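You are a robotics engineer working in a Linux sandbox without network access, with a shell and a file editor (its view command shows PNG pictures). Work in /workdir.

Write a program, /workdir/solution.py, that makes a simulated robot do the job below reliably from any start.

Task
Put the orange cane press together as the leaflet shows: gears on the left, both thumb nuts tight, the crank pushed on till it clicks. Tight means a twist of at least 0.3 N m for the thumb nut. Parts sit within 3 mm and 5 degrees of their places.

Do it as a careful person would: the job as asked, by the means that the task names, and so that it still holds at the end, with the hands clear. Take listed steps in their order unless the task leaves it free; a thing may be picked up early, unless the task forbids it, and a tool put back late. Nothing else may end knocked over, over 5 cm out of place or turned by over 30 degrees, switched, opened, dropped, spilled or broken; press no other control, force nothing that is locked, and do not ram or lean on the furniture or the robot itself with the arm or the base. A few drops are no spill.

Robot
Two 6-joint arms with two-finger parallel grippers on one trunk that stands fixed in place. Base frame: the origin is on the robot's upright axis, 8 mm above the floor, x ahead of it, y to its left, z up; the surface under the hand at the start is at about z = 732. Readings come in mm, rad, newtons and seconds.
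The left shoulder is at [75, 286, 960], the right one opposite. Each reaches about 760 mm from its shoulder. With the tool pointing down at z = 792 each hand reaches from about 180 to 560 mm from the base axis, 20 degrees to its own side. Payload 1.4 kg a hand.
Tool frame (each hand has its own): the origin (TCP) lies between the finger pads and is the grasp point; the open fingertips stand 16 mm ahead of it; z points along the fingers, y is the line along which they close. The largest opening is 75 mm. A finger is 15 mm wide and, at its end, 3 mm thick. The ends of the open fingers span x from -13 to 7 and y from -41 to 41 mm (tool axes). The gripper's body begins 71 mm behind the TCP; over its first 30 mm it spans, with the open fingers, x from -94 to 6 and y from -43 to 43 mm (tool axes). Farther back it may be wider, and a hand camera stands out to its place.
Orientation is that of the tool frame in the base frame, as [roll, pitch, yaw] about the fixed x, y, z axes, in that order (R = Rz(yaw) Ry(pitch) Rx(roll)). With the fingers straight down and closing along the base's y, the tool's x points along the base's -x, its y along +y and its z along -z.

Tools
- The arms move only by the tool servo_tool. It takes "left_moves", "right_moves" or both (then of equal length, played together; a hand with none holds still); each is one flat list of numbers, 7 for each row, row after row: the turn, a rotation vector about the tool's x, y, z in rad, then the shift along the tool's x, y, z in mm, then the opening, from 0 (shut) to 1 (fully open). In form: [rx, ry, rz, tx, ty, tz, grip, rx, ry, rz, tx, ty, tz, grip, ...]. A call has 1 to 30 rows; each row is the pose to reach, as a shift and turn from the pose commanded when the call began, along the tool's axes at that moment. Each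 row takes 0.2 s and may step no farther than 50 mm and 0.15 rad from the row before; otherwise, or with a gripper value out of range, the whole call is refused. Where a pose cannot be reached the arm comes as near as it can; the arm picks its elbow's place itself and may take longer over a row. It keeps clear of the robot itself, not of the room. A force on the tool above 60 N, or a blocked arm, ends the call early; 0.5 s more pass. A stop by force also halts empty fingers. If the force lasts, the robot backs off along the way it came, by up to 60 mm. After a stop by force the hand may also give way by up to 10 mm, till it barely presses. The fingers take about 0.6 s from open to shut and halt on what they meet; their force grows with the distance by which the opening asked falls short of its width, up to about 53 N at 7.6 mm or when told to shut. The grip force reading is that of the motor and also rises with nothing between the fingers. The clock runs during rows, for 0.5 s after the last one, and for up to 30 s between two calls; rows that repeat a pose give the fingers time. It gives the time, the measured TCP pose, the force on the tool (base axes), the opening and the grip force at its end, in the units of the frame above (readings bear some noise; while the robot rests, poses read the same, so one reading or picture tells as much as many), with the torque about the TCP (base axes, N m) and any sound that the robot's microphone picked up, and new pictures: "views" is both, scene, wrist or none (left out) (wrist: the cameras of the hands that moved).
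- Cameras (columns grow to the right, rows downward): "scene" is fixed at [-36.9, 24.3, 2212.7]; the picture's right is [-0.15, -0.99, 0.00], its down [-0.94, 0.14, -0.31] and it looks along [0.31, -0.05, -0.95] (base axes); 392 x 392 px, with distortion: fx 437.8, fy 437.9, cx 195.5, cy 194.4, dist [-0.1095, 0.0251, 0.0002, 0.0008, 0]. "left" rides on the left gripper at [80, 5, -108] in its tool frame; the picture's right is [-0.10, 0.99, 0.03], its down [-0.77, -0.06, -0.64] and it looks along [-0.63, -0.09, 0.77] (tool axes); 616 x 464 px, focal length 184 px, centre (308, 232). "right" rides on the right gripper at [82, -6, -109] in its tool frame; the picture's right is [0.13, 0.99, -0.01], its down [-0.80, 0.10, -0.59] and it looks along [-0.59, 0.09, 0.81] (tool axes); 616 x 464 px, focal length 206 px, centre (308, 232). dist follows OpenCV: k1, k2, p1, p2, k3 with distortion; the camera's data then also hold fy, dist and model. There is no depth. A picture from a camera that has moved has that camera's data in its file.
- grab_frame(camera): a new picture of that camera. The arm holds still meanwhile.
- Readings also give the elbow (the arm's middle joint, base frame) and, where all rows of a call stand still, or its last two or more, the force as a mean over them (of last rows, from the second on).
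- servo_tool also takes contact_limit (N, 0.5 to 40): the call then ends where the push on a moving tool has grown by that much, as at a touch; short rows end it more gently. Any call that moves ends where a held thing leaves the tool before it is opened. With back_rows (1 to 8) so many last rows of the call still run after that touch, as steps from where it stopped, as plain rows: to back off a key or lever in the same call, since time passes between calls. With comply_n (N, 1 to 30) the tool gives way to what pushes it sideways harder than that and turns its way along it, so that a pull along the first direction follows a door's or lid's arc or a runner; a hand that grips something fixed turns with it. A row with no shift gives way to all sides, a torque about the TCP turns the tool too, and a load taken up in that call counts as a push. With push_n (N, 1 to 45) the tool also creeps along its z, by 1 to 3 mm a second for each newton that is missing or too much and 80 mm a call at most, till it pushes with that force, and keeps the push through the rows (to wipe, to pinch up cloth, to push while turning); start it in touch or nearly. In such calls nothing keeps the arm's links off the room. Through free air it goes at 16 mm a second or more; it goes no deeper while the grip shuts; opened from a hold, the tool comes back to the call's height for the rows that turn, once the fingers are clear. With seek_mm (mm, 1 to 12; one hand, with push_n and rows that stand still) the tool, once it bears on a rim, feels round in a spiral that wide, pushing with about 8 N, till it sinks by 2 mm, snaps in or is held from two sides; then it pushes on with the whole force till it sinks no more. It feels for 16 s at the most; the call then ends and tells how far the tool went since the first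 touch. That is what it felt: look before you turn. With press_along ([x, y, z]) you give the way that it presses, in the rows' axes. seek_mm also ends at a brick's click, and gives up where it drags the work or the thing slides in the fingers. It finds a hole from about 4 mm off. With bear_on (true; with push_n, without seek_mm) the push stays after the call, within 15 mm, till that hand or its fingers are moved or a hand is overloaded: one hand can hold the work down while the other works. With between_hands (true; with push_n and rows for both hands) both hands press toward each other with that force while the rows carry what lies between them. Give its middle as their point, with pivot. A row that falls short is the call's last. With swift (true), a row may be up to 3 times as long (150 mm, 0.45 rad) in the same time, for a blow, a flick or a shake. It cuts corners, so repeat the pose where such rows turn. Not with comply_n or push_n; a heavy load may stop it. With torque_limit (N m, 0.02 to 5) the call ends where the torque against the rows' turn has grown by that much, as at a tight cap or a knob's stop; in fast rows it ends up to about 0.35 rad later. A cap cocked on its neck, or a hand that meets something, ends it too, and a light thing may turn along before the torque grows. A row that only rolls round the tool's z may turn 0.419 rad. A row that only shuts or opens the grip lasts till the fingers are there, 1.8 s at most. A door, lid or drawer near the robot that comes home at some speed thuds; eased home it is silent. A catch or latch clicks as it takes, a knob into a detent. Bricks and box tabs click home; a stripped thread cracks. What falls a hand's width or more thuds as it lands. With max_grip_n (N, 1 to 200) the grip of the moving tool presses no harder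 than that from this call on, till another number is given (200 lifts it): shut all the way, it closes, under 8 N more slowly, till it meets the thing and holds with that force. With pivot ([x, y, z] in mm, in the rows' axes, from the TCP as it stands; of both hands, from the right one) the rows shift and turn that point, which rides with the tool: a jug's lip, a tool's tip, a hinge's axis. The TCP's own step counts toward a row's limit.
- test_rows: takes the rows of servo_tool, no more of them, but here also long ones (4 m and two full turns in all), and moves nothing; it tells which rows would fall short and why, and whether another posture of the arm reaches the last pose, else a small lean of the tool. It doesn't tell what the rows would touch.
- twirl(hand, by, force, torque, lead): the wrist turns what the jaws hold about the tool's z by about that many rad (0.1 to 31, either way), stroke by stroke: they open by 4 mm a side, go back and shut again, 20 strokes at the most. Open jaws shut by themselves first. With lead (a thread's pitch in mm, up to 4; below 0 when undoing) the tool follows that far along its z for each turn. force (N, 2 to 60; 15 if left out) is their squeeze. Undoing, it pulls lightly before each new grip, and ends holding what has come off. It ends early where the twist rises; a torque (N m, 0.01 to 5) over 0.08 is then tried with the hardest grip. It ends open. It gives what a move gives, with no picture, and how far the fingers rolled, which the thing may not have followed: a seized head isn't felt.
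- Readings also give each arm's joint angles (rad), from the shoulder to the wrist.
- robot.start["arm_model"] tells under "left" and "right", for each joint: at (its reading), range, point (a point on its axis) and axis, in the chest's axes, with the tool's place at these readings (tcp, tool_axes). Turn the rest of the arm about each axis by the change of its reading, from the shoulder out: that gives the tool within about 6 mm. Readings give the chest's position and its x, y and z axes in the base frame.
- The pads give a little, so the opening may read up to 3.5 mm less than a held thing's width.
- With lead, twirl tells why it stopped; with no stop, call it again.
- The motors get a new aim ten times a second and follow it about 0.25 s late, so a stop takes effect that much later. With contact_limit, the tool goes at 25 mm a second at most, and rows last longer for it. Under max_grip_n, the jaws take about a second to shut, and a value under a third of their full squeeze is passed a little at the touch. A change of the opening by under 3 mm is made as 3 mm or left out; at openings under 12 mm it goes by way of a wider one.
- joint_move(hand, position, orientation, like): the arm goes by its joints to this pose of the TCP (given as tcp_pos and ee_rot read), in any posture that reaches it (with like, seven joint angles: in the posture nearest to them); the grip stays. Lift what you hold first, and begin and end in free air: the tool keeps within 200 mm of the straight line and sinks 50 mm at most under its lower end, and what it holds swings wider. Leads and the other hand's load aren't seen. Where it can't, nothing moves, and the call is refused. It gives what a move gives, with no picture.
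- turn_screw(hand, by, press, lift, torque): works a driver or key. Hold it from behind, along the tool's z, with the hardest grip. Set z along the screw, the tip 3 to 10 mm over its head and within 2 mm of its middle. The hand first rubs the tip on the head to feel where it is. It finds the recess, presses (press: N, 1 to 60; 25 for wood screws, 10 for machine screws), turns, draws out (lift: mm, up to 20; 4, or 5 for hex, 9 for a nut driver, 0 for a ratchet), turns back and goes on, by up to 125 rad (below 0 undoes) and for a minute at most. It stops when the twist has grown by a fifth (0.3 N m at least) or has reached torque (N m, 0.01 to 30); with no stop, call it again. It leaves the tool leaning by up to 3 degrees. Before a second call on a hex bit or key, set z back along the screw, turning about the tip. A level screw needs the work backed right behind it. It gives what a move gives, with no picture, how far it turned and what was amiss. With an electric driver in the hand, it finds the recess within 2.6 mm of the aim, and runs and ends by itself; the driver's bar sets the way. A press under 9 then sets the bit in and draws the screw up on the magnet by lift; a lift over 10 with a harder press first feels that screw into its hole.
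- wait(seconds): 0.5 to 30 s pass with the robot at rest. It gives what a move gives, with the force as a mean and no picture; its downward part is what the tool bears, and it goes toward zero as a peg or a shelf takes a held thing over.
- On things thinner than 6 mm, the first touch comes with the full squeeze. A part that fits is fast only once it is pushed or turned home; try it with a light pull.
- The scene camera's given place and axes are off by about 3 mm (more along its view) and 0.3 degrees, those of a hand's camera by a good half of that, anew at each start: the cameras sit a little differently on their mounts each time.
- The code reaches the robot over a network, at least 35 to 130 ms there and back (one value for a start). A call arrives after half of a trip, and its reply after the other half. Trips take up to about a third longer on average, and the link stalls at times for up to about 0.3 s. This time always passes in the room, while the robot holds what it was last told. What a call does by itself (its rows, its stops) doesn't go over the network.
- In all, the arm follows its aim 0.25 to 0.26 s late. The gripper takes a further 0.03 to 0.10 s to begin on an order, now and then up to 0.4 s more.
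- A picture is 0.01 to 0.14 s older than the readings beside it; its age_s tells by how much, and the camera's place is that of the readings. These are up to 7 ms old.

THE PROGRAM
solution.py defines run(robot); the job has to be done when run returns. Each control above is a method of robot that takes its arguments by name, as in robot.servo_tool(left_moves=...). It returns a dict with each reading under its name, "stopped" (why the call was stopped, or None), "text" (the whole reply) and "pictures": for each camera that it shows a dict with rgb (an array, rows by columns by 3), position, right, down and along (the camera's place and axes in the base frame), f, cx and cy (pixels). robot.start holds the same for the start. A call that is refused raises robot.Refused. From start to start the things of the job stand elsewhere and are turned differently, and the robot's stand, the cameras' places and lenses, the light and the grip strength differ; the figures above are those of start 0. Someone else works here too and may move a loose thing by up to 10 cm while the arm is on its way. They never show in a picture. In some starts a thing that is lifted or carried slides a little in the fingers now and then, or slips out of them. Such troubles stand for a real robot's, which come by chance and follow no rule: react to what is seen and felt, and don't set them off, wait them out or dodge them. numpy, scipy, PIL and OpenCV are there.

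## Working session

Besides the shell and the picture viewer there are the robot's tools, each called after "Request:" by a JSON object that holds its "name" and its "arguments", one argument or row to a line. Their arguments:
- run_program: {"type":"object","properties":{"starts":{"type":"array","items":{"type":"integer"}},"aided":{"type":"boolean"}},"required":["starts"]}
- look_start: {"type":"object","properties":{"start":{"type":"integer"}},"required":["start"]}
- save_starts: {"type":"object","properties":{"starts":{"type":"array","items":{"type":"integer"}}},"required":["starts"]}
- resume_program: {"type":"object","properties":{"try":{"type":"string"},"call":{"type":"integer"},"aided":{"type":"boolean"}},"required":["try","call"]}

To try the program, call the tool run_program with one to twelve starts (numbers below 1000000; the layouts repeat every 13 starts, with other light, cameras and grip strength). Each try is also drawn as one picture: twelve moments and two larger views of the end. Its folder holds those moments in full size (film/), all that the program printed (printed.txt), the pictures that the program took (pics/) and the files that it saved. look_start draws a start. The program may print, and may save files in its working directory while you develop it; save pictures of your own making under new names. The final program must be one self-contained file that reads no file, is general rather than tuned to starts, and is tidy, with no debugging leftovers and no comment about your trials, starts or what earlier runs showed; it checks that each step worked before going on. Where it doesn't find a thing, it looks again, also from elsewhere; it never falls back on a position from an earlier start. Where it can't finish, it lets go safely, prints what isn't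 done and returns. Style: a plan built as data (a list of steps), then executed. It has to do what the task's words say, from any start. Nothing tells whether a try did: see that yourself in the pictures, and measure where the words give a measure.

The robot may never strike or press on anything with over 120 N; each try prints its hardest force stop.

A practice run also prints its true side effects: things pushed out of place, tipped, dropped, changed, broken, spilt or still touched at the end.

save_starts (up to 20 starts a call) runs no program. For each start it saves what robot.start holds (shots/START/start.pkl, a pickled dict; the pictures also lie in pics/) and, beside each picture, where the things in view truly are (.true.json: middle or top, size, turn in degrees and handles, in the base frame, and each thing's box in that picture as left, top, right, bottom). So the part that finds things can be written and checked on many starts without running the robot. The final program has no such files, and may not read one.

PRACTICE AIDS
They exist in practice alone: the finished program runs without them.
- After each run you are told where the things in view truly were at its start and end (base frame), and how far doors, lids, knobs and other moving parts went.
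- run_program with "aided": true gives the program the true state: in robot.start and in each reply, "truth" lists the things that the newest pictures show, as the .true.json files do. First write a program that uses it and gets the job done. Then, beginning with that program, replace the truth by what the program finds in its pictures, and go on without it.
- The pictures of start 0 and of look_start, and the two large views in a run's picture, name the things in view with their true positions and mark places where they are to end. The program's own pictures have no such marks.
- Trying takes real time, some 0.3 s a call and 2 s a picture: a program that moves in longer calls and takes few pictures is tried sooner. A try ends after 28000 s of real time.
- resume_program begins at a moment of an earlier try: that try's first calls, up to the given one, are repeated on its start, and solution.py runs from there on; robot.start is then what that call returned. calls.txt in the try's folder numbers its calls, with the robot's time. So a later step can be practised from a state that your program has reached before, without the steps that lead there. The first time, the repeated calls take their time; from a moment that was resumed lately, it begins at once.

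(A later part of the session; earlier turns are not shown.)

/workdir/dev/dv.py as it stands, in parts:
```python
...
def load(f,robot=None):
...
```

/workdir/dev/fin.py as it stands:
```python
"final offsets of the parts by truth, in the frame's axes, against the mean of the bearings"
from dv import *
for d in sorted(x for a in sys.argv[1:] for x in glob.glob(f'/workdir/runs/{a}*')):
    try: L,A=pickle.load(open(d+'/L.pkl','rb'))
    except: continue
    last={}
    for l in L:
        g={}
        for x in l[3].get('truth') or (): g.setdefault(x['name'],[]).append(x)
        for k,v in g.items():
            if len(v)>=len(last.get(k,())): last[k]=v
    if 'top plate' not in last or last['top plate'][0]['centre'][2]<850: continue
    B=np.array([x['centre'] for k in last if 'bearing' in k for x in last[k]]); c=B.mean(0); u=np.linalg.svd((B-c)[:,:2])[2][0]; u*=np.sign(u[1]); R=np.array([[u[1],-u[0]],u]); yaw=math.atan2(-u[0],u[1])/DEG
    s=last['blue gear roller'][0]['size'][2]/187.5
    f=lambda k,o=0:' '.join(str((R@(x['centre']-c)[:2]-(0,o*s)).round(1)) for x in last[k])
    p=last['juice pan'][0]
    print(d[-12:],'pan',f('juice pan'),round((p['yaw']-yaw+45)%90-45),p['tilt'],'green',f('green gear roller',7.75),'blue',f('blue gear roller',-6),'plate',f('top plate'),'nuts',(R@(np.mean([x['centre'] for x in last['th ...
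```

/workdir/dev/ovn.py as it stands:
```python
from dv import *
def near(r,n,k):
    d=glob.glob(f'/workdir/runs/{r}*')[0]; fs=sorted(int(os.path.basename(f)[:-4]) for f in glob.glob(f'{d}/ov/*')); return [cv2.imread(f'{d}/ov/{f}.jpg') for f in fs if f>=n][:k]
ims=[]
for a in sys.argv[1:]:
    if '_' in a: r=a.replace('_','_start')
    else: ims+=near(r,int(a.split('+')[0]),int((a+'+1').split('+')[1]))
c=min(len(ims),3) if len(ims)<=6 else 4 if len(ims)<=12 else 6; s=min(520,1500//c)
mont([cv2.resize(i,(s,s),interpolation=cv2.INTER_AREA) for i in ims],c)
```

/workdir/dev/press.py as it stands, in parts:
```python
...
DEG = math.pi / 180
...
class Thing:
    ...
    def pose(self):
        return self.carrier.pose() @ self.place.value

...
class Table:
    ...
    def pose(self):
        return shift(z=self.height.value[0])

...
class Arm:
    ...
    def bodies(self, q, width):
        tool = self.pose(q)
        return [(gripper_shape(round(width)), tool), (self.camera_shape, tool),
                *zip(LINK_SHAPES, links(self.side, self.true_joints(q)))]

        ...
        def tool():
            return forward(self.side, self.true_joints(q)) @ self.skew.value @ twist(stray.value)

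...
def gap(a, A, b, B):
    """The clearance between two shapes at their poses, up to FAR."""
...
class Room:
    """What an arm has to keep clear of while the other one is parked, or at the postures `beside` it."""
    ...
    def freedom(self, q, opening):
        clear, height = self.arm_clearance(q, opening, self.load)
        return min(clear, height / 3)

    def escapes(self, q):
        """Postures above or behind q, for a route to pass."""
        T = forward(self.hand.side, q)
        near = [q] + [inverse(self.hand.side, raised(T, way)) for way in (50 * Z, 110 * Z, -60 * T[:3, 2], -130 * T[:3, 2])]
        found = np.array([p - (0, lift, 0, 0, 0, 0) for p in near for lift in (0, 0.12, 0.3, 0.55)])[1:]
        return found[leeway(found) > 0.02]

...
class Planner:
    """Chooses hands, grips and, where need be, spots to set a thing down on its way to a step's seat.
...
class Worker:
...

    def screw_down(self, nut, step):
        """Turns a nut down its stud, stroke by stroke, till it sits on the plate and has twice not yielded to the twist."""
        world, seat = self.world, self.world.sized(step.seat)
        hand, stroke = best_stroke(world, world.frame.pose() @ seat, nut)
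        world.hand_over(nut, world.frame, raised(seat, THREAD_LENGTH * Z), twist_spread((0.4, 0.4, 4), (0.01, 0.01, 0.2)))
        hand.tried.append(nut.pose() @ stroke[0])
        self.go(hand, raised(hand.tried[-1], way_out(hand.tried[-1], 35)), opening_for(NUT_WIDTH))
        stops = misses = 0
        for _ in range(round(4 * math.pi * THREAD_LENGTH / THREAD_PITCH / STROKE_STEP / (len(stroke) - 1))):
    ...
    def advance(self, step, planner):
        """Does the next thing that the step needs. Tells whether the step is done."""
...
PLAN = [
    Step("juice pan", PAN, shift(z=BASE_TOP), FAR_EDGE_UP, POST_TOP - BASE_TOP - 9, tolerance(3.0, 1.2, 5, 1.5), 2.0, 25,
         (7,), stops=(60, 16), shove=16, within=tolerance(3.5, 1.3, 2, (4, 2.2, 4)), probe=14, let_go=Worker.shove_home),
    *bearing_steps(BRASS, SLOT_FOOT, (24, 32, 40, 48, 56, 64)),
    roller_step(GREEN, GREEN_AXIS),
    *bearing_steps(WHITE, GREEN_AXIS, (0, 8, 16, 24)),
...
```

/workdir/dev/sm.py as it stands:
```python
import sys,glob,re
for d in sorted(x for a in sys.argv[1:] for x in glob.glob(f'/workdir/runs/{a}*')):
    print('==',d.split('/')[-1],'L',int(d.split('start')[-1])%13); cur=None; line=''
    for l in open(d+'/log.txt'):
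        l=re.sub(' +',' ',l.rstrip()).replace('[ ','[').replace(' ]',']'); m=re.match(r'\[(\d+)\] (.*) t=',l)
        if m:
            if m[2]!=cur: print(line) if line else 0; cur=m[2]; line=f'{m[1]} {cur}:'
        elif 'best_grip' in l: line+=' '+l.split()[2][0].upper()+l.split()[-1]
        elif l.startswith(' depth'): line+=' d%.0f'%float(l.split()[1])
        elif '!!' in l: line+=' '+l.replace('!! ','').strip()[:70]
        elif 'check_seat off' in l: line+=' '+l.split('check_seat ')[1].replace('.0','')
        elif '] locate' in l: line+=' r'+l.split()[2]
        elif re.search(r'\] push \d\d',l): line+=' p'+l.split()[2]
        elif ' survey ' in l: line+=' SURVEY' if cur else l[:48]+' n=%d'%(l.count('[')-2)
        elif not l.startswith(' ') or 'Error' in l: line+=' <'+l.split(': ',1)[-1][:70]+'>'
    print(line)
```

```bash
cd /workdir && for s in 156 159 173; do echo == $s; grep -m1 -B22 -A8 "no clear way" runs/043_start$s/log.txt | sed 's/  */ /g' | cut -c1-140; done; python3 dev/sm.py 043_start16 | cut -c1-330; python3 dev/fin.py 043
```

```text
== 156
 [41] track 69 69 fr -100 moved [ 2.6 -4.9 -0.6 -0.3 -0.6 0.1] true [ 464.4 -151. 728.5] tilt 0.6/1
 [42-42] weigh 0.89 +-0.36 F[-0. -0. -0.]
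 [45] track 64 73 64 75 fr 71 74 moved [-0.9 -0.8 1.1 -0.6 0.3 -0.3] true [ 455.4 -156.1 729.3] tilt 29.3/30
 [48] track 51 73 64 76 fr 72 71 moved [-1.9 -1.1 0.7 -0.8 0.3 -1.1] true [ 456.1 -155.1 729.4] tilt 29.3/30
 [48-49] settle 0.9 [ 0.3 1.1 1.4 -0.7 0.2 -0.3] F[ 0. 0. -1.]
 depth 16.1 [-0.8 0.2 -0.6]
 [50-51] feel True off [-2.2 -2.3 -2. -0.1 0. -0.3] F[-1. 0. 0.]
 left 57.7
 [53] track 60 70 61 70 fr 71 70 moved [-0. -0.1 0.4 0.4 -0.1 0.4] true [ 456.9 -155.6 730.2] tilt 29.7/31
 [53-56] settle 0.5 [ 0.1 0.4 -0.5 0.5 -0.2 0.4] F[ 0. 1. -2.]
 [56-57] feel True off [-3.4 -1. -2.8 0. 0.2 0.3] F[-1. 0. 0.]
 left 12.9
 [59] track 59 75 60 76 fr 70 75 moved [ 0.1 0.1 -0.1 0.1 0. 0.3] true [ 457. -155.4 730.7] tilt 29.6/31
 [59-61] settle 0.8 [ 0.6 -0.6 -0.2 0.5 -0.2 0.5] F[ 0. 1. -1.]
 [61-62] feel True off [ 0.7 0.7 0.1 0.2 -0.1 0.3] F[-1. -1. 1.]
 left 6.8
 [62-64] settle 0.4 [ 0.3 0.1 0.5 0.2 -0.1 -0. ] F[ 0. -0. -1.]
 [65-69] settle 1.4 [-2.5 1.1 -0.7 0.5 -0.3 0.6] F[ 0. -0. -1.]
 [70] !! stopped in row 3 (right hand): the held thing left the tool; the commanded pose is now the measured one
juice pan: the right arm stopped short: stopped in row 3 (right hand): the held thing left the tool; the commanded pose is now the measured 
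[72] juice pan t=155 cpu=43
 [74] track 9 18 12 32 15 32 fr 66 75 moved [0. 0. 0. 0. 0. 0.] true [ 465. -155.3 696.6] tilt 31.1/0
juice pan: there is no clear way for the arm
[75] juice pan t=163 cpu=45
 [76] track 25 33 38 fr 76 moved [0. 0. 0. 0. 0. 0.] true [ 463.6 -152.3 696.8] tilt 32.0/0
juice pan: there is no clear way for the arm
[76] juice pan t=163 cpu=46
 [77] track 25 33 34 fr 75 moved [0. 0. 0. 0. 0. 0.] true [ 463.6 -152.3 696.8] tilt 32.0/0
juice pan: there is no clear way for the arm
[77] juice pan t=163 cpu=47
 [78] track 25 33 38 fr 75 moved [0. 0. 0. 0. 0. 0.] true [ 463.6 -152.4 696.8] tilt 32.0/0
== 159
 [91] REFRAME 0.40 -> 0.73
 [91] track 70 74 70 74 fr 75 73 moved [-0.3 0.1 0.3 -0.1 0. -0.1] true [465.2 -93. 736.5] tilt 2.3/2
 [94] track 63 71 63 72 fr 74 71 moved [-0.9 0.2 0.8 -0. -0. 0. ] true [464.2 -93.7 737.4] tilt 0.2/0
 [94-97] settle 0.7 [-0.6 -0. -0.9 0.4 -1.3 0.2] F[-1. 0. -1.]
 [99] track 64 73 64 74 fr 74 73 moved [ 0.1 0.1 0.1 0. -0. 0.1] true [465.3 -92.9 736.4] tilt 1.5/2
 [99-99] settle 0.8 [-0.2 -0.1 -0.5 0.4 -1.4 0.4] F[-1. 0. -1.]
 depth 11.1 [-1. 1.7 -0.3]
 [100-101] feel True off [ 4.8 2.6 -1.3 0.3 -0.8 0.3] F[ 4. -4. -0.]
 left 62.4
[103] left brass bearing t=234 cpu=59
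 [106] REFRAME 0.44 -> 0.68
 [106] tried 0.71 frame 0.68 moved [ 0.6 -0.3 -0.8 0.5 -0.5 -0.2] true [463.9 -93.3 737.7]
 [106-106] locate 0.71
 [103-106] check_seat off [ 0.6 -0.3 -0.8 0.5 -0.5 -0.2] truth [463.0, -37.0, 793.0] -87.0 0
[106] right brass bearing t=244 cpu=61
 [106-106] best_grip left at [699. 157. 734.] turn -0 tilt 45
 [108] confirm 0.72 frame -1.00 moved [-2.6 1.5 0. -0. -0.1 0.8] true [461.8 -87. 737. ]
 [109-109] settle 0.7 [-1. 0.1 0.4 -0.1 0.2 -0. ] F[-5. -0. 2.]
 [109-110] settle 0.8 [-1.6 1.3 -0.6 -0.1 0.4 -0.1] F[-1. -0. 4.]
 [110-111] grip 0 -> 38.6
[112] right brass bearing t=262 cpu=63
 [113] track 74 66 fr -100 moved [-2.4 1.7 2.1 0.6 0.1 0.2] true [462.1 -88.1 735.9] tilt 1.3/1
right brass bearing: there is no clear way for the arm
[113] right brass bearing t=262 cpu=66
 [114] track 73 74 fr -100 moved [-0.2 0.2 0.1 0.1 -0. 0.2] true [462.4 -88.2 736. ] tilt 1.3/1
right brass bearing: there is no clear way for the arm
[114] right brass bearing t=262 cpu=68
 [115] track 73 64 fr -100 moved [-0.1 0.1 0.1 0.1 -0.1 0.1] true [462.6 -88.3 736. ] tilt 1.3/1
right brass bearing: there is no clear way for the arm
[115] right brass bearing t=262 cpu=70
 [116] track 65 65 fr -100 moved [-0. 0.1 0. 0. -0. 0.1] true [462.7 -88.3 736.1] tilt 1.3/1
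== 173
 [334-337] check_seat off [-0.1 -0.5 -0.3 -1. -0.1 -0.1] truth [352.0, 5.0, 863.0] -91.0 0
[337] top plate t=814 cpu=181
 [337-337] best_grip left at [586. 152. 742.] turn -0 tilt 20
 [339] confirm 0.74 frame -1.00 moved [-0.1 1.9 -0. -0. 0. 0.2] true [353. 60.3 739.8]
 [340-340] settle 0.7 [ 1.1 -0.4 1.3 -0.3 -0.5 -0.2] F[-5. 1. 1.]
 [340-342] settle 0.9 [ 0.3 -0.1 1.2 -0.1 -0.3 -0. ] F[-1. -0. 0.]
 [342-343] grip 0 -> 40.9
[344] top plate t=830 cpu=182
 [345] track 67 67 fr -100 moved [ 0.1 0.2 -0.7 0.3 0.2 -0.1] true [352.8 63. 738.5] tilt 0.1/0
 [346-346] weigh 2.39 +-0.61 F[ 2. -1. -2.]
 [349] track 75 57 75 57 fr 72 65 moved [-0. 0. -0.4 0.1 0.3 0.1] true [353.6 59.1 739.8] tilt 1.3/1
 [352] track 73 57 73 57 fr 71 62 moved [-0.2 0.1 0.2 0. 0.1 0.1] true [353.3 59. 739.8] tilt 0.9/0
 [352-354] settle 0.9 [ 0.5 0.2 -0.5 -0.5 0.5 -0. ] F[ 1. -0. -1.]
 depth 8.0 [ 0. 0. -0.8]
 [355-356] feel True off [-0. 0.5 1.7 -0.4 -0.2 0.1] F[ 3. -2. -1.]
 left 1.2
[358] top plate t=856 cpu=187
 [361] tried 0.76 frame -1.00 moved [ 0.1 1.3 0.3 -0.3 0.2 0.2] true [353.5 58.7 739.8]
 [361-361] locate 0.76
 [358-361] check_seat off [ 0.1 1.3 0.3 -0.3 0.2 0.2] truth [354.0, 60.0, 894.0] -91.0 0
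[361] left thumb nut t=866 cpu=188
 [361-361] best_grip left at [212. 34. 742.] turn 105 tilt 25
left thumb nut: there is no clear way for the arm
[361] left thumb nut t=866 cpu=190
 [361-361] best_grip left at [212. 34. 742.] turn 105 tilt 25
left thumb nut: there is no clear way for the arm
 [361-383] survey scale 0.933 [351. 56. 742.] thumb[212 35] thumb[231 159] crank[255 -99]
[383] left thumb nut t=913 cpu=194
 [383-383] best_grip left at [212. 35. 743.] turn 105 tilt 25
left thumb nut: there is no clear way for the arm
[383] left thumb nut t=913 cpu=196
== 043_start161 L 5
 [6-27] survey scale 1.037 [480. -34. 740.] thum n=13
27 juice pan: L0 d13 r0.69 off [0.4 1. -0.1 0.1 1. -1.] truth [482, -37, 769] 90 0
72 left brass bearing: L20 d11 r0.65 off [-0.1 0.3 0.3 0.3 -0.3 0.] truth [479, 22, 803] -89 0
97 right brass bearing: L40 d4 d5 d4 d15 r0.67 off [0.1 -0.1 0.8 -0.3 -0. -0.7] truth [482, -99, 803] -90 0
136 green gear roller: R13 d13 r0.70 off [2.2 0. 0.1 0.5 -1.1 -0.1] truth [481, -31, 814] -179 90
185 left white bearing: L40 <the white bearing is not where it was> L55 d8 r0.56 off [1.5 -0.5 2. -1.1 -1. 0.2] truth [479, 21, 839] -89 0
214 right white bearing: L45 d3 d4 d12 r0.67 off [-0.3 0.7 2.7 -0.4 -0.1 -0.4] truth [482, -99, 839] 91 0
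255 blue gear roller: R21 L20 <the blue gear roller is not where it was> L20 d-1 d3 d-2 d5 d1 d3 d6 [325] stopped in row 9 (left hand): the force on the tool changed by a r0.54 off [-1.3 -0.3 -0.9 -0.2 -0.1 1.7] truth [481, -45, 862] -179 90
332 left black bearing: L20 d7 r0.71 off [-0.5 -0.4 1.3 -0.8 -0.3 -0.] truth [479, 22, 880] 91 0
355 right black bearing: R35 d9 r0.79 off [-0.3 -0.1 1. 0.1 -0.1 0.2] truth [481, -99, 880] -89 0
386 top plate: L35 d10 r0.58 off [0.3 -0.4 1. -0.5 0.1 -0.2] truth [481, -39, 914] 91 0
411 left thumb nut: L20 d0 d9 r0.93 <the nut did not go down tight> r0.88 r0.86 r0.87 r0.85 <the nut did not go down tight> SURVEY
661 right thumb nut: R20 d5 d10 r0.91 <the nut did not go down tight>
882 crank: R22 d5 d13 p12 p15 p18 p21 p24 [912] heard: snap p27 p10 <END 924 1795.3 196.155896723>
== 043_start167 L 11
 [6-27] survey scale 1.011 [472. -17. 749.] thum n=13
27 juice pan: L0 d11 r0.72 r0.73 r0.74 r0.73 <the juice pan did not sit right> d13 r0.73 r0.72 r0.72 r0.71 <the juice pan did not sit right> d13 r0.72 r0.71 r0.70 r0.69 <the juice pan did not sit right> d11 r0.73 r0.72 r0.72 r0.72 off [-0.8 0.6 0.8 0.1 3.7 -0.4] truth [471, -20, 772] 96 3
266 left brass bearing: L15 d5 d12 r0.71 off [-0.3 0.2 0.2 0.8 -0.5 0.3] truth [465, 38, 802] -83 0
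295 right brass bearing: R20 d6 r0.64 off [-0.1 1.7 0.5 4.6 -0.4 0.2] truth [479, -80, 802] 97 0
319 green gear roller: R13 d7 r0.62 off [-1. -2.4 0.7 -1.3 -0.7 -0.8] truth [471, -16, 813] -173 90
350 left white bearing: L25 d13 r0.58 off [0. -0.5 1.3 -0.3 0.3 0.] truth [466, 38, 837] -83 0
378 right white bearing: L45 d5 d15 r0.69 off [-0.4 0. 1.2 -0.7 0.1 0.7] truth [480, -80, 837] -83 0
435 blue gear roller: R8 d10 r0.56 off [0.9 -0.6 1.4 -1. 0.7 -0.2] truth [475, -27, 861] 7 90
467 left black bearing: L20 d11 r0.68 off [-0.8 0.8 0.5 -0.6 0.8 0.2] truth [466, 38, 878] 97 0
492 right black bearing: L10 R20 d8 r0.81 off [0.2 -0.1 0.3 -0.4 0.4 -1.] truth [480, -80, 878] 96 0
531 top plate: L35 <the top plate is not where it was> L40 <the fingers did not get to the top plate> SURVEY L40 <the fingers did not get to the top plate> L40 <the fingers did not get to the top plate> L55 <the top plate is gone> [590] stopped in row 28 (left hand): the arm was blocked; the commande <the left arm stopped short:
649 left thumb nut: L15 d8
778 right thumb nut: L35 d10
936 crank: R22 d4 d6 d10 d15 p12 p15 [976] heard: snap p18 p10 <END 998 2110.0 289.80354720500003>
== 043_start168 L 12
 [7-28] survey scale 1.022 [433. -106. 733.] thu n=13
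28 juice pan: R0 d12 r0.58 off [-0.7 -0.7 -1.1 0.9 0.7 0.7] truth [437, -102, 755] -92 0
69 left brass bearing: R5 d8 r0.60 off [0.2 -1.2 0.4 -1.7 0.4 0.3] truth [441, -41, 789] -93 0
98 right brass bearing: R25 d8 r0.60 off [0.2 0.8 -1. 2.9 0.4 -0.4] truth [435, -159, 789] 87 0
125 green gear roller: R20 d5 d14 r0.59 off [-1.1 0.3 1.1 -0.8 -0.8 -0.4] truth [437, -92, 800] -3 90
152 left white bearing: R10 d7 [175] stopped in row 21 (right hand): the force on the tool changed by r0.56 off [-0.4 -0.5 -0.3 -0.5 0.2 -0.5] truth [441, -40, 824] 87 0
182 right white bearing: R25 d8 r0.58 off [0. -1.1 1.3 -0.3 0.2 0.1] truth [435, -160, 824] -93 0
208 blue gear roller: R21 d6 r0.58 off [-1.7 0.2 1.1 1.2 -1.9 0.8] truth [436, -106, 847] -3 90
233 left black bearing: L25 d6 r0.42 off [0.3 1.2 0.5 -1.2 0.9 0.8] truth [441, -40, 865] 87 0
259 right black bearing: R45 d7 r0.72 off [0.4 0.2 -0.2 0.3 -0. 0.4] truth [435, -160, 865] -92 0
285 top plate: [285-285] best_pull PULL right [706. -18.] by [-85. 85.] tilt 44 [285-291] drag to [623. 61.] L40 d2 d4 d1 d9 r0.67 off [1.2 1.3 -1.2 0.1 0.2 0.4] truth [439, -99, 899] 87 0
334 left thumb nut: L20 d6
465 right thumb nut: L45 d8
591 crank: R23 d7 d13 p12 p15 p18 p21 [633] heard: snap p24 p10 <END 671 1399.7 177.78757595500002>
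043_start161 pan [1.9 1.6] -1 0 green [-0.  -0.4] blue [-0.3 -1.1] plate [ 0.8 -0.3] nuts [ 0.3 -0.3]
043_start167 pan [-1.4  1. ] -1 3 green [ 1.4 -1.2] blue [-0.4 -1.1] plate [-0.5 -0.1] nuts [0.  0.3]
043_start168 pan [-0.4 -2.2] 1 0 green [ 0. -0.] blue [-0.1 -1.1] plate [1.4 0.9] nuts [ 0.  -0.2]
043_start173 pan [-1.5  0.3] -1 3 green [1.3 0.1] blue [ 0.7 -1.1] plate [0.5 1.3] nuts [-130.6   36.7]
```

```bash
cd /workdir/dev && cat > tr.py <<'E'
from dv import *
def why(r,q,o):
    h=r.hand; tool=h.pose(q); B=h.bodies(q,o)+[(s,tool@T) for s,T in r.load]
    g=[(gap(*b,*ob),i,j) for i,b in enumerate(B) for j,ob in enumerate(r.obstacles)]
    m=min(g); return f'{r.freedom(q,o):.0f}({m[0]:.0f},{m[1]},{m[2]})'
ro=Room.route
def route(r,goal,o):
    try: x=ro(r,goal,o); print('ok',len(x)); raise SystemExit
    except Setback:
        print(r.hand.q,goal)
        for q in (r.hand.q,goal): print(why(r,q,o),'esc',*[why(r,p,o) for p in r.escapes(q)])
        print(*[why(r,q,o) for q in np.linspace(r.hand.q,goal,20)])
        raise SystemExit
Room.route=route
for f in ('043_start159/s113','043_start173/s361'):
    w,i,n=load(f'/workdir/runs/{f}.pkl'); w.look_at_load=lambda t:0; t0=time.time()
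    try: w.advance(PLAN[i],Planner(w.world,PLAN[i]))
    except SystemExit: pass
    print(time.time()-t0)
E
python3 tr.py
```

```text
[ 0.09  1.11  0.97  0.45  1.17 -0.43] [ 0.85  0.98  1.21  0.73  0.77 -1.19]
16(25,0,0) esc 25(25,0,0) 25(25,0,0) 25(25,0,0) 25(25,0,0) 25(25,0,0) 25(25,0,0) 25(25,0,0) 25(25,0,0) 25(25,0,0) 25(25,0,0) 25(25,0,0) 25(25,0,0) 25(25,0,0) 25(25,0,0) 25(25,0,0) 25(25,0,0) 25(25,0,0) 25(25,0,0) 25(25,0,0)
10(10,1,1) esc 1(1,1,1) 25(25,0,0) 25(25,0,0) 9(9,1,1) 14(14,1,1) 25(25,0,0) 25(25,0,0) 18(18,1,1) 25(25,0,0) 25(25,0,0) 25(25,0,0) 13(13,1,1) 13(13,1,1) 25(25,0,0) 25(25,0,0) 12(12,0,1) 25(25,0,0) 25(25,0,0) 25(25,0,0)
16(25,0,0) 16(25,0,0) 15(25,0,0) 15(25,0,0) 15(25,0,0) 14(18,5,5) 14(19,5,5) 14(22,5,5) 6(6,0,1) -7(-7,0,1) -10(-10,0,1) -7(-10,5,13) -7(-7,0,1) -17(-17,0,1) -24(-24,0,1) -7(-7,0,1) 4(4,1,1) 7(7,4,1) 6(6,1,1) 10(10,1,1)
3.164778232574463
[ 0.38  0.19  1.89  0.45  1.03 -0.66] [ 1.03  0.92  1.29  1.36  1.57 -0.  ]
25(25,0,0) esc 25(25,0,0) 25(25,0,0) 25(25,0,0) 25(25,0,0) 25(25,0,0) 25(25,0,0) 25(25,0,0) 25(25,0,0) 25(25,0,0) 25(25,0,0) 25(25,0,0) 25(25,0,0) 25(25,0,0) 25(25,0,0) 25(25,0,0) 25(25,0,0) 25(25,0,0) 25(25,0,0) 25(25,0,0)
1(1,0,1) esc -2(-2,0,5) 25(25,0,0) 25(25,0,0) -2(-2,0,5) 23(23,0,0) 25(25,0,0) 25(25,0,0)
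25(25,0,0) 18(18,0,5) 8(8,0,5) -1(-1,0,5) -5(-5,0,5) -3(-3,0,5) -4(-4,0,5) -5(-5,0,5) -3(-5,0,5) -7(-13,0,7) -9(-20,0,7) -4(-17,0,7) -8(-13,0,7) -6(-11,0,11) -6(-10,0,7) -7(-12,0,11) -6(-11,0,11) -8(-8,0,1) -6(-6,0,1) 1(1,0,1)
2.693434953689575
```

```bash
cd /workdir && cat dev/lg; awk '/^\[255\]/,/^\[332\]/' runs/043_start161/log.txt | sed 's/  */ /g; s/\[ /[/g; s/\. / /g' | grep -v "weigh" | cut -c1-140
```

```text
#!/bin/bash
# lg RUN [grep -v pattern]
cat /workdir/runs/$1*/log.txt | sed -E 's/ +/ /g; s/\[ /[/g; s/ \]/]/g; s/-0\.( |\])/0\1/g; s/\.( |\])/\1/g; s/look_at_load/load/' | grep -vE "${2:-^$}" | cut -c1-170
[255] blue gear roller t=552 cpu=111
 [255-255] best_grip right at [615 -210 778.] turn -0 tilt 21
 [259] confirm 0.59 frame -1.00 moved [-2 0.1 -0.5 0 0 -0.4] true [479.7 -39.6 744.4]
 [260-262] settle 0.5 [0.7 0.6 -0.3 0.2 -0.1 0 ] F[-1 -0 -0.]
 [262-264] settle 0.8 [1.1 0.4 -1 0.2 -0.1 0 ] F[-2 0 0.]
 [264-265] grip 0 -> 45.2
[266] blue gear roller t=584 cpu=118
 [267] track 59 59 fr -100 moved [0.5 -0.4 0.5 0.6 0.2 -0 ] true [477.9 -40.6 739.8] tilt 6.3/93
 [269] track 60 58 fr 68 moved [0.6 0.1 0.1 0.2 -0.7 0 ] true [482.1 -38.1 743 ] tilt 6.0/92
 [269-270] feel True off [3.6 3.4 4 0.6 -0.9 -0.4] F[-4 -6 -12.]
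 [270-273] settle 1.5 [3.7 2.3 5.8 0.7 -0.7 -0.1] F[0 0 -12.]
 [273-274] feel True off [1.4 3.2 3.8 0.8 -0.6 0.2] F[0 -0 -10.]
[276] blue gear roller t=605 cpu=120
 [276-276] best_grip left at [416 143 767.] turn 0 tilt 20
 [280] confirm 0.17 frame 0.70 moved [0 0 0 0 0 0.] true [480.6 -1.1 743.2]
 [280] tried 0.59 frame 0.70 moved [-0.2 -0.2 0.3 0 0.1 0.4] true [482.8 -37.9 743 ]
blue gear roller: the blue gear roller is not where it was
[280] blue gear roller t=619 cpu=122
 [280-280] best_grip left at [413 180 767.] turn -0 tilt 20
 [282] confirm 0.54 frame 0.68 moved [0 0 0 0 0 0.] true [483 -37.9 743 ]
 [282] tried 0.54 frame 0.68 moved [-0.1 0.5 -0.4 0 0.1 0.4] true [483.1 -38.5 743.4]
 [283-284] settle 0.6 [0.6 -0.9 -0.7 -0.5 -0.3 -0.1] F[0 0 0.]
 [284-285] settle 0.5 [-0.8 -0.5 0.7 -0.4 0.1 -0.1] F[0 0 0.]
 [285-286] grip 0 -> 45.6
[287] blue gear roller t=632 cpu=124
 [288] track 62 62 fr 71 moved [-0.8 0.2 -0.4 0.4 0.7 -0.1] true [482.9 -37.8 743.3] tilt 5.3/95
 [292] track 58 60 57 60 fr 73 70 moved [-0 0.5 0.3 -0 -0.1 0.1] true [479.6 -40.1 741.9] tilt 10.1/93
 [295] track 55 55 55 54 fr 77 71 moved [-0.1 0 -0.6 0 0 -0 ] true [479.7 -40.3 741.7] tilt 14.7/89
 [295-299] settle 0.7 [1.6 -1 -2.6 0.2 -0.3 0.1] F[0 -0 -14.]
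 depth -0.7 [-2.1 1.5 -12.4]
 depth 2.7 [-2.6 2.3 -12.7]
 [304] track 59 58 57 57 fr 77 72 moved [0 -0.1 -0.3 0.1 -0.2 -0 ] true [479.2 -39.8 742 ] tilt 15.1/89
 [304-304] settle 0.9 [1.9 -1.3 2.6 -0.3 -0.2 -0 ] F[4 -4 -12.]
 depth -1.5 [-2.1 1.5 -14.2]
 depth 4.9 [-3 1.9 -13.1]
 [309] track 59 56 58 57 fr 78 70 moved [-0.1 0.3 0.2 -0.1 -0.1 -0 ] true [480 -39.2 742.2] tilt 15.2/89
 [309-310] settle 1.0 [2.3 -1.4 -0.3 -0.3 -0.3 -0.1] F[-1 0 -14.]
 depth 0.8 [-1.3 2.2 -13.7]
 depth 3.3 [-1.6 0.8 -12.5]
 [315] track 56 57 56 56 fr 77 73 moved [0.1 0.2 0.9 -0.3 -0.1 -0 ] true [479.8 -39.5 741.3] tilt 15.2/89
 [315-315] settle 0.8 [2 -0.8 1.9 -0.8 -0.4 -0 ] F[5 -4 -11.]
 depth 5.7 [-5.9 4.1 -15 ]
 [316-317] feel True off [2 -2.4 -5.7 -0.2 0.1 -0 ] F[5 -5 -12.]
 left 24.0
 [319] track 53 55 57 53 55 54 fr 73 72 moved [-0.3 0.2 -0.6 0.2 -0 -0.1] true [480.4 -40.2 742.9] tilt 14.7/90
 [319-324] settle 1.2 [-0.8 0.8 -1.9 -0.2 0.8 -0.2] F[0 1 -15.]
 [325] !! stopped in row 9 (left hand): the force on the tool changed by as much as was asked; the commanded pose now lies on the row's line
 [324-327] feel False off [-4.3 1.5 -3.8 1.3 1.8 0 ] F[2 -1 -4.]
 left -2.7
[329] blue gear roller t=699 cpu=133
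 [332] tried 0.54 frame 0.58 moved [-1.3 -0.3 -0.9 -0.2 -0.1 1.7] true [481.7 -38.8 744.1]
 [332-332] locate 0.54
 [329-332] check_seat off [-1.3 -0.3 -0.9 -0.2 -0.1 1.7] truth [481.0, -45.0, 862.0] -179.0 90
[332] left black bearing t=707 cpu=135
```

```bash
cd /workdir && dev/lg 043_start161 'weigh|settle|track' | awk '/^\[411\]/,/^\[882\]/' | sed -E 's/ frame.*moved \[[^ ]+ [^ ]+ ([^ ]+) .*/ dz\1/; s/^ \[[0-9-]+\] //; s/screw_down/sd/; s/grip 0 ->/g/' | grep -v "^grip 47" | tr '\n' ';' | cut -c1-3500; grep -n "def screw_down" -A2 src/p9*.py | head -1
```

```text
[411] left thumb nut t=881 cpu=153;best_grip left at [351 21 743] turn 135 tilt 20;confirm 0.88 dz0;g 28.2;[417] left thumb nut t=894 cpu=154;REFRAME 0.51 -> 0.68; depth 0.2 [-0.4 0.3 2.9]; depth 9.4 [-2 1.3 2];feel True off [0.4 1.6 1.4 1.1 -0.3 -0.9] F[4 -3 0]; left 9.6;[437] left thumb nut t=926 cpu=158;sd 0.80 dz1.4;g 28.6;sd 0.76 dz-1;g 29.9;sd 0.77 dz-0.5;g 29.6;sd 0.75 dz-0.5;g 28.2;sd 0.83 dz-0.6;tried 0.93 dz4.3;locate 0.93;left thumb nut: the nut did not go down tight;[479] left thumb nut t=1011 cpu=161;sd 0.77 dz-0.9;tried 0.88 dz5.2;locate 0.88;tried 0.88 dz4.8;tried 0.84 dz0.4;locate 0.86;tried 0.88 dz4.9;tried 0.84 dz0.3;tried 0.89 dz0.6;locate 0.87;tried 0.88 dz4.9;tried 0.84 dz0.6;tried 0.89 dz0.2;tried 0.79 dz0.1;locate 0.85;left thumb nut: the nut did not go down tight;survey scale 1.035 [478 -35 741] thumb[313 -138] crank[416 -221];[525] left thumb nut t=1122 cpu=169;sd 0.82 dz-0.7;g 29.6;sd 0.78 dz-0.7;g 29.9;sd 0.80 dz-0.7;g 28.2;sd 0.79 dz-0.5;g 29.6;sd 0.81 dz-0.3;g 29.9;sd 0.81 dz-1;g 28.2;sd 0.82 dz-0.1;g 29.6;sd 0.82 dz-0.3;g 29.9;sd 0.81 dz0.3;g 28.2;sd 0.81 dz-1.8;g 29.6;sd 0.82 dz-0.1;g 29.9;sd 0.80 dz-0.1;g 28.2;sd 0.78 dz-1.1;g 29.6;sd 0.80 dz-0.3;g 29.9;sd 0.80 dz0;g 28.2;sd 0.80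 dz-0.9;g 29.6;sd 0.67 dz-1;g 28.6;sd 0.70 dz0.6;[661] right thumb nut t=1344 cpu=177;best_grip right at [312 -138 743] turn -0 tilt 20;confirm 0.88 dz0;g 29.9;[670] right thumb nut t=1368 cpu=177; depth 5.2 [-1.4 -0.6 0.3]; depth 9.5 [-0.4 -0.2 1.4];feel True off [0.7 -0.3 1 -0.4 -0.1 0.4] F[5 2 2]; left 9.4;[708] right thumb nut t=1419 cpu=181;sd 0.73 dz-0.4;g 28.9;sd 0.77 dz-0.2;g 29.6;sd 0.80 dz-0.3;g 29.9;sd 0.76 dz-0.5;g 28.2;sd 0.79 dz-0.4;g 29.9;sd 0.80 dz-0.7;tried 0.91 dz4.9;locate 0.91;right thumb nut: the nut did not go down tight;[753] right thumb nut t=1502 cpu=184;sd 0.86 dz-1.1;g 29.2;sd 0.81 dz-0.9;g 29.9;sd 0.82 dz-0.4;g 29.6;sd 0.80 dz-0.5;g 28.2;sd 0.78 dz-0.3;g 29.9;sd 0.78 dz-0.4;g 29.9;sd 0.78 dz-0.6;g 27.9;sd 0.79 dz-0.5;g 29.6;sd 0.79 dz-0.8;g 29.9;sd 0.79 dz-0.3;g 27.9;sd 0.83 dz-0.4;g 29.9;sd 0.82 dz-0.4;g 29.9;sd 0.80 dz-0.6;g 28.2;sd 0.81 dz-0.5;g 29.9;sd 0.80 dz-0.6;g 29.9;sd 0.82 dz-0.1;g 28.2;sd 0.77 dz0;g 29.9;sd 0.75 dz0.5;[882] crank t=1722 cpu=190;
343:    def screw_down(self, nut, step):
```

```bash
cd /workdir && dev/lg 043_start161 'weigh|track|tried|locate' | awk '/^\[437\]/,/^\[525\]/' | cut -c1-110; dev/lg 043_start161 'weigh|track|tried|locate' | grep -B4 "right thumb nut: the" | cut -c1-110; cat dev/rp.py | head -20
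```

```text
[437] left thumb nut t=926 cpu=158
 [440] screw_down 0.80 frame 0.68 moved [0.1 0 1.4 -0.1 0.2 -2.1] true [479.8 -38.5 742.9]
 [441-442] settle 0.3 [-0.6 0 -0.1 -0.1 0.2 0] F[2 -1 0]
 [442-443] grip 0 -> 28.6
 [444-445] grip 47 -> 47.3
 [447] screw_down 0.76 frame 0.67 moved [0.1 0 -1 0 0.1 0.8] true [479.7 -38.6 742.6]
 [448-451] settle 1.2 [2 -0.7 1.8 -0.7 0 -0.1] F[1 0 0]
 [451-452] grip 0 -> 29.9
 [453-454] grip 47 -> 46.9
 [456] screw_down 0.77 frame 0.62 moved [0 0.1 -0.5 0 0.1 0.6] true [479.7 -38.6 743]
 [457-458] settle 0.7 [1.5 0.2 -0.4 -0.2 -0.3 0.1] F[1 -1 1]
 [458-459] grip 0 -> 29.6
 [460-461] grip 47 -> 46.6
 [463] screw_down 0.75 frame 0.64 moved [0 0 -0.5 0 0 0.8] true [479.6 -38.7 742.4]
 [464-467] settle 0.3 [-0.5 0.6 -0.3 0.4 -0.1 0.1] F[2 -2 1]
 [467-468] grip 0 -> 28.2
 [469-470] grip 47 -> 47.3
 [472] screw_down 0.83 frame 0.66 moved [0 0 -0.6 0 0 0.4] true [479.6 -38.7 742.9]
 [473-476] settle 3.2 [-2.6 1.9 -4.8 0.5 0.8 0] F[-1 1 -1]
left thumb nut: the nut did not go down tight
[479] left thumb nut t=1011 cpu=161
 [481] screw_down 0.77 frame 0.70 moved [0.1 0 -0.9 -0.1 0.2 0.6] true [479.9 -38.5 743.2]
 [482-485] settle 3.9 [-3.7 3 -5.8 0.6 1.3 0.1] F[0 -1 0]
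left thumb nut: the nut did not go down tight
 [502-525] survey scale 1.035 [478 -35 741] thumb[313 -138] crank[416 -221]
[525] left thumb nut t=1122 cpu=169
 [741-742] grip 0 -> 29.9
 [743-744] grip 47 -> 46.9
 [746] screw_down 0.80 frame 0.78 moved [0 0 -0.7 0 0 0.3] true [479.8 -40.1 744.4]
 [747-750] settle 3.6 [1.9 0.8 5.4 0 -0.8 0] F[1 0 0]
right thumb nut: the nut did not go down tight
"replay helpers: feed recorded pictures to a saved worker"
from dv import *
def replay(run,s):
    d=glob.glob(f'/workdir/runs/{run}*')[0]; w,i,n=load(f'{d}/s{s}.pkl'); L,A=pickle.load(open(d+'/L.pkl','rb')); N={l[0]:l for l in L}
    def at(n):
        for h in w.hands:
            o=[l[3] for l in L if l[0]<=n and h.side+'_tcp_pos' in l[3]][-1]; h.take(o)
            m=[l[0] for l in L if l[0]<=n and l[1]=='grab_frame' and l[2]['camera']==h.side]
            if m: h.picture=lambda m=m[-1]:loadpic(f'{d}/raw/{m}.png')
        return N[n][3].get('truth')
    return w,PLAN[i],at,N
def zoom(v,items,p,r=30,size=500):
    sc=size/(2*r); c=v.project(apply(inv(v.pose()),[p]))[0]; M=np.array([[sc,0,(r-c[0])*sc],[0,sc,(r-c[1])*sc]])
    im=cv2.warpAffine(np.ascontiguousarray((255*(v.rgb[...,::-1]/255.)**0.8).astype(np.uint8)),M,(size,size),flags=cv2.INTER_CUBIC)
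    for k,(sh,T) in enumerate(items):
        C=inv(v.pose())@T; uv=v.project(apply(C,sh.edges_seen(origin(inv(C)),3000)[:,0]))@M[:,:2].T+M[:,2]
        for q in uv: cv2.circle(im,tuple(np.round(np.clip(q,-999,9999)*16).astype(int)),20,[(255,0,255),(255,255,0),(0,255,0)][min(k,2)],-1,cv2.LINE_AA,4)
    return np.ascontiguousarray(im[::-1,::-1])
```

```bash
cd /workdir/dev && cat > pu.py <<'E'
from dv import *
L,A=pickle.load(open(glob.glob(f'/workdir/runs/{sys.argv[1]}*')[0]+'/L.pkl','rb')); prev={}
f=lambda x:' '.join('%.2f'%v for v in x)
for n,s,aim,q,F,M,wd,drag in A:
    if any(int(a.split('-')[0])<=n<=int(a.split('-')[1]) for a in sys.argv[2:]): print(n,s[0],'dq',f((q-prev[s])/DEG),'| aim-q',f((aim-q)/DEG),'| drag',f(drag[0]/DEG),'/',f(drag[1]/DEG))
    prev[s]=q
E
python3 pu.py 043_start161 464-467 473-476 482-485 747-750
```

```text
464 l dq -0.37 -0.11 0.89 -0.19 -0.03 -0.04 | aim-q -0.12 -1.68 0.47 -0.58 -0.38 -0.54 | drag -0.45 -1.46 -0.87 -0.51 -0.80 -0.65 / 0.43 1.26 1.10 0.48 0.88 0.61
465 l dq 0.31 -0.08 0.17 -0.27 -0.03 -0.16 | aim-q -0.06 -0.04 -0.81 0.25 0.07 0.04 | drag -0.45 -1.46 -0.87 -0.51 -0.80 -0.65 / 0.43 1.26 1.10 0.48 0.88 0.61
466 l dq 0.11 0.12 -0.36 0.14 0.28 0.19 | aim-q -0.15 -0.24 -0.46 0.02 -0.07 -0.00 | drag -0.45 -1.46 -1.17 -0.51 -0.80 -0.57 / 0.38 1.26 1.10 0.48 0.88 0.61
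467 l dq -0.01 0.02 -0.60 0.42 0.22 0.26 | aim-q -0.03 -0.14 -0.16 -0.21 -0.05 -0.13 | drag -0.45 -1.46 -1.38 -0.51 -0.80 -0.57 / 0.38 1.26 1.10 0.50 0.75 0.58
473 l dq -0.31 -0.15 1.54 -0.23 0.10 -0.06 | aim-q -0.14 -1.82 0.72 -0.65 0.67 -0.23 | drag -0.45 -1.46 -1.38 -0.51 -0.80 -0.57 / 0.38 1.26 1.10 0.35 0.72 0.42
474 l dq 0.23 0.02 -1.61 0.15 -0.13 0.20 | aim-q -0.01 -0.14 0.71 -0.07 0.09 -0.14 | drag -0.45 -1.46 -1.38 -0.51 -0.80 -0.57 / 0.38 1.26 1.10 0.35 0.72 0.42
475 l dq 0.03 -0.12 0.46 0.25 -0.04 -0.14 | aim-q -0.05 0.00 0.33 -0.16 0.01 0.02 | drag -0.45 -1.46 -0.98 -0.51 -0.80 -0.57 / 0.40 1.26 1.10 0.37 0.72 0.35
476 l dq -0.00 0.05 1.48 -0.40 0.05 0.14 | aim-q -0.02 -0.17 -0.82 0.02 0.04 -0.10 | drag -0.45 -1.46 -0.98 -0.51 -0.80 -0.57 / 0.40 1.26 1.23 0.31 0.72 0.35
482 l dq -1.09 -2.03 12.52 -10.40 0.09 -0.81 | aim-q -0.24 -1.83 1.03 -0.79 0.73 -0.67 | drag -0.45 -1.30 -0.99 -0.66 -0.65 -0.59 / 0.37 1.18 1.08 0.57 0.58 0.49
483 l dq 0.05 -0.23 0.37 -0.37 -0.16 -0.31 | aim-q -0.09 -0.31 -0.32 0.13 -0.11 0.00 | drag -0.45 -1.30 -0.99 -0.66 -0.65 -0.59 / 0.37 1.18 1.08 0.57 0.58 0.49
484 l dq 0.02 -0.25 -0.73 0.29 0.01 -0.07 | aim-q -0.06 0.11 0.01 0.22 -0.04 0.05 | drag -0.45 -1.41 -0.99 -0.52 -0.74 -0.53 / 0.37 1.18 1.08 0.57 0.58 0.49
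485 l dq -0.01 0.26 1.17 0.31 -0.03 0.22 | aim-q -0.03 -0.40 -0.78 -0.20 0.06 0.11 | drag -0.45 -1.41 -1.01 -0.52 -0.74 -0.53 / 0.37 1.18 1.08 0.72 0.67 0.49
747 r dq 0.38 0.11 1.32 -0.14 0.27 -0.03 | aim-q 0.06 1.40 0.35 -0.39 0.68 -0.33 | drag -0.30 -1.40 -1.67 -0.08 -0.91 -0.48 / 0.42 1.17 1.10 0.71 0.86 0.34
748 r dq -0.22 -0.11 -1.50 -0.15 -0.01 0.09 | aim-q -0.01 -0.03 0.62 0.06 -0.02 -0.16 | drag -0.30 -1.40 -1.67 -0.08 -0.91 -0.48 / 0.42 1.17 1.10 0.71 0.86 0.34
749 r dq -0.01 -0.00 1.50 0.02 0.39 -0.07 | aim-q 0.04 0.19 -1.12 0.22 -0.19 0.08 | drag -0.37 -1.40 -1.27 -0.32 -0.91 -0.48 / 0.42 1.17 1.10 0.71 0.86 0.34
750 r dq -0.01 0.06 -1.65 0.05 -0.26 0.12 | aim-q 0.03 -0.04 0.95 -0.31 -0.07 0.05 | drag -0.37 -1.40 -1.27 -0.32 -0.91 -0.48 / 0.42 1.42 0.70 0.71 0.66 0.64
```

```bash
cd /workdir && dev/lg 043_start167 'weigh|tried|locate|REFR' | awk '/left [0-9]\./,/juice pan t/' | head -32 | cut -c1-110;  dev/lg 043_start173 'weigh|REFR' | awk '/left [0-9]\./,/brass bearing t/' | head -14 | cut -c1-130; dev/lg 043_start161 'weigh|REFR' | awk '/left [0-9]\./,/brass bearing t/' | head -9 | cut -c1-130; grep -h "check_seat" runs/04[03]*/log.txt runs/03[89]*/log.txt -m1 | sed 's/  */ /g'
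```

```text
 left 8.4
 [53-59] settle 0.3 [0.3 0.2 -0.1 -0.1 0.3 -0.1] F[0 0 -1]
 [60-64] settle 0.8 [-0.4 -0.6 -0.4 -0.4 -0.6 -0.3] F[0 0 0]
 [64-65] settle 0.5 [0.2 0.2 -0.2 -0.6 -0.6 -0.7] F[0 0 0]
 [65-69] settle 0.6 [-0.2 -0.3 0.1 -0.8 -0.8 -0.7] F[2 0 -1]
[71] juice pan t=153 cpu=43
 left 7.7
 [113-116] settle 0.8 [0.7 0.1 1 -0.4 -0.4 0.1] F[1 0 0]
 [117-121] settle 0.5 [-1.4 0.4 -0.4 0 -0.2 -0.3] F[0 -1 1]
 [121-124] settle 0.6 [-0.8 0.1 0.3 -0.5 -0.6 -0.4] F[0 0 0]
 [124-128] settle 3.7 [-2.2 2.5 -2.8 0 -0.4 -0.7] F[0 0 0]
[130] juice pan t=309 cpu=80
 left 7.4
 [177-181] settle 1.0 [1.1 0.3 1.2 -0.1 0 0.2] F[1 -1 0]
 [182-186] settle 1.1 [-1.5 -0.9 -1.6 -0.3 0.5 -0.5] F[-1 0 0]
 [186-187] settle 0.8 [-0.7 -0.6 -0.2 -0.4 -0.1 -0.7] F[0 1 0]
 [187-191] settle 1.8 [-0.2 1.4 -2.2 0.1 -0.7 -0.6] F[0 0 -1]
[193] juice pan t=472 cpu=117
 left 7.7
 [239-241] settle 0.7 [0.1 0.2 0.8 -0.2 0 0.1] F[0 0 0]
 [242-246] settle 1.3 [0.3 -1.1 0.2 -1.1 -0.1 -0.5] F[0 -1 1]
 [246-247] settle 0.8 [-0.7 0.7 1 -0.7 -0.6 -1] F[0 1 0]
 [247-249] settle 0.9 [-0.5 0.5 -1 -0.7 -1.3 -0.7] F[0 -1 0]
[251] juice pan t=628 cpu=152
 left 4.7
[347] green gear roller t=889 cpu=202
 [347-350] check_seat off [-1 -2.4 0.7 -1.3 -0.7 -0.8] truth [471.0, -16.0, 813.0] -173.0 90
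[350] left white bearing t=899 cpu=204
 [350-350] best_grip left at [493 245 747] turn 0 tilt 25
 [353] confirm 0.73 frame 0.68 moved [-2 -0.3 0 0 0.1 0.5] true [476.8 -18.8 743.9]
 [354-354] settle 0.6 [0.1 0.9 0.9 -0.1 -0.1 -0.1] F[-2 0 2]
 [354-357] settle 0.3 [0.4 -0.5 0.2 -0.3 0 -0.3] F[-1 0 1]
 left 7.3
 [55-56] settle 0.9 [1.1 -0.5 0.7 0 0.1 0.2] F[-1 0 -2]
 [57-59] settle 0.5 [-0.9 0.4 -0.2 0 -0.5 -0.3] F[0 -1 -1]
 [59-61] settle 0.4 [-0.2 0.2 -0.2 -0.7 -0.6 -0.2] F[0 0 1]
 [61-63] settle 0.6 [-0.3 -0.3 0.2 -0.8 -0.9 -0.5] F[0 1 0]
[65] juice pan t=150 cpu=45
 [68] tried 0.73 frame 0.69 moved [-1.9 0.4 2.5 -0.8 3.9 -0.8] true [353 59.5 739.5]
 [68-68] locate 0.73
 [72] tried 0.73 frame 0.69 moved [-1.9 0.4 2.4 -0.8 3.9 -0.8] true [353 59.5 739.6]
 [72] tried 0.69 frame 0.77 moved [0 -0.1 -0.3 -0.1 -0.2 0] true [353 59.6 739.8]
 [72-72] locate 0.71
 [76] tried 0.74 frame 0.69 moved [-1.7 0.4 2.5 -0.8 3.9 -0.8] true [352.9 59.4 739.5]
 [76] tried 0.70 frame 0.77 moved [0 0 -0.4 -0.1 -0.3 0] true [352.9 59.4 739.9]
 [76] tried 0.70 frame 0.68 moved [0 0 0.1 -0.1 -0.1 0.1] true [352.9 59.4 739.8]
 left 7.1
 [58-60] settle 0.6 [0 -0.3 0.8 0 0.1 0] F[0 1 0]
 [61-63] settle 0.7 [-2 -0.5 -0.3 -0.5 -0.4 -0.3] F[0 -1 0]
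 [63-65] settle 1.0 [-1.3 0.8 -1.4 -0.9 -0.1 -0.8] F[1 -1 0]
 [65-67] settle 0.9 [-0.1 -0.5 1 -1.1 -1.4 -0.8] F[-1 0 0]
[69] juice pan t=150 cpu=47
 [72] tried 0.69 frame 0.72 moved [0.4 1 -0.1 0.1 1 -1] true [481.4 -38 743.4]
 [72-72] locate 0.69
 [69-72] check_seat off [0.4 1 -0.1 0.1 1 -1] truth [482.0, -37.0, 769.0] 90.0 0
 [158-161] check_seat off [-0.5 -0.5 0.1 -0.4 1. -1.1] truth [403.0, -167.0, 757.0] -94.0 0
 [68-71] check_seat off [ 0.4 -0.1 -0.4 0.1 0.9 0.5] truth [468.0, -94.0, 760.0] -86.0 0
 [69-72] check_seat off [ 0.4 1. -0.1 0.1 1. -1. ] truth [482.0, -37.0, 769.0] 90.0 0
 [251-266] check_seat off [-0.8 0.6 0.8 0.1 3.7 -0.4] truth [471.0, -20.0, 772.0] 96.0 3
 [66-69] check_seat off [-0.7 -0.7 -1.1 0.9 0.7 0.7] truth [437.0, -102.0, 755.0] -92.0 0
 [122-125] check_seat off [-0.2 0.8 -0.4 1. 1.2 -1.2] truth [352.0, 59.0, 765.0] 87.0 3
 [72-85] check_seat off [ 0.3 -1.8 0.6 0.3 -0.2 -0. ] truth [476.0, -138.0, 772.0] 93.0 0
 [74-77] check_seat off [-0.5 0.4 -0.8 0. 1.2 1.6] truth [498.0, -151.0, 757.0] -95.0 0
 [71-83] check_seat off [-0.8 -1.6 -0.9 -0.4 -0.2 -1.6] truth [353.0, 57.0, 762.0] 87.0 0
 [69-72] check_seat off [-0.3 -0.4 -0.6 -0.7 1.7 -0. ] truth [514.0, -36.0, 774.0] 133.0 0
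 [79-82] check_seat off [-0.6 1.3 -0.8 0.2 0.8 1.6] truth [401.0, -165.0, 757.0] -93.0 0
 [62-65] check_seat off [-0.6 -1.1 0.5 -1.7 0.6 0.4] truth [420.0, -12.0, 757.0] 90.0 0
 [76-79] check_seat off [ 0.6 -0.1 -0. -0.4 0.7 -1.2] truth [517.0, -73.0, 754.0] -87.0 0
 [71-74] check_seat off [ 0. 0.7 -0. 2.1 0.9 1.1] truth [502.0, -140.0, 772.0] -82.0 0
 [76-88] check_seat off [ 1.4 0.8 -0.2 0.6 0.7 0.9] truth [439.0, -99.0, 755.0] -92.0 0
 [70-73] check_seat off [ 0. 0.5 0.8 -0.1 0.1 1.4] truth [476.0, -135.0, 772.0] 94.0 0
 [91-94] check_seat off [ 0.8 0.9 -0.7 0.1 -0.4 0.2] truth [354.0, 61.0, 762.0] 89.0 0
 [84-87] check_seat off [-1.4 -0.6 1.4 0.3 3.8 -0.7] truth [400.0, -168.0, 759.0] -96.0 3
 [77-80] check_seat off [ 0.5 0.7 -1.6 -0.2 -0.3 0.5] truth [421.0, -8.0, 757.0] 90.0 0
```

```bash
cd /workdir && python3 dev/fin.py 036 037 038 2>&1 | cut -c1-40; cat dev/fin.py; dev/lg 043_start173 'weigh|REFR|settle' | grep -A4 "^\[122\]"; cd dev; python3 ovn.py 043_173 68 125 043_161 72
```

```text
036_start133 pan [1.2 0.8] -1 3 green [ 
036_start135 pan [ 2.5 -0.9] 0 3 green [
036_start141 pan [-0.7 -0.2] -1 0 green 
038_start144 pan [ 1.4 -1.8] -1 0 green 
038_start145 pan [2.2 0.1] 1 0 green [ 0
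038_start147 pan [-0.6 -2. ] -2 0 green 
038_start149 pan [ 2.2 -0.6] 1 0 green [
038_start150 pan [-1.5  2.4] 1 0 green [
038_start151 pan [-0.2 -1.8] 1 0 green [
038_start152 pan [1.7 0.2] -1 0 green [ 
038_start153 pan [1.2 0.2] 2 0 green [ 0
"final offsets of the parts by truth, in the frame's axes, against the mean of the bearings"
from dv import *
for d in sorted(x for a in sys.argv[1:] for x in glob.glob(f'/workdir/runs/{a}*')):
    try: L,A=pickle.load(open(d+'/L.pkl','rb'))
    except: continue
    last={}
    for l in L:
        g={}
        for x in l[3].get('truth') or (): g.setdefault(x['name'],[]).append(x)
        for k,v in g.items():
            if len(v)>=len(last.get(k,())): last[k]=v
    if 'top plate' not in last or last['top plate'][0]['centre'][2]<850: continue
    B=np.array([x['centre'] for k in last if 'bearing' in k for x in last[k]]); c=B.mean(0); u=np.linalg.svd((B-c)[:,:2])[2][0]; u*=np.sign(u[1]); R=np.array([[u[1],-u[0]],u]); yaw=math.atan2(-u[0],u[1])/DEG
    s=last['blue gear roller'][0]['size'][2]/187.5
    f=lambda k,o=0:' '.join(str((R@(x['centre']-c)[:2]-(0,o*s)).round(1)) for x in last[k])
    p=last['juice pan'][0]
    print(d[-12:],'pan',f('juice pan'),round((p['yaw']-yaw+45)%90-45),p['tilt'],'green',f('green gear roller',7.75),'blue',f('blue gear roller',-6),'plate',f('top plate'),'nuts',(R@(np.mean([x['centre'] for x in last['thumb nut']],0)-c)[:2]).round(1))
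[122] juice pan t=309 cpu=85
 [125] tried 0.68 frame 0.72 moved [-0.2 0.8 -0.4 1 1.2 -1.2] true [351.9 58.4 742.4]
 [125-125] locate 0.68
 [122-125] check_seat off [-0.2 0.8 -0.4 1 1.2 -1.2] truth [352.0, 59.0, 765.0] 87.0 3
[125] left brass bearing t=320 cpu=88
```

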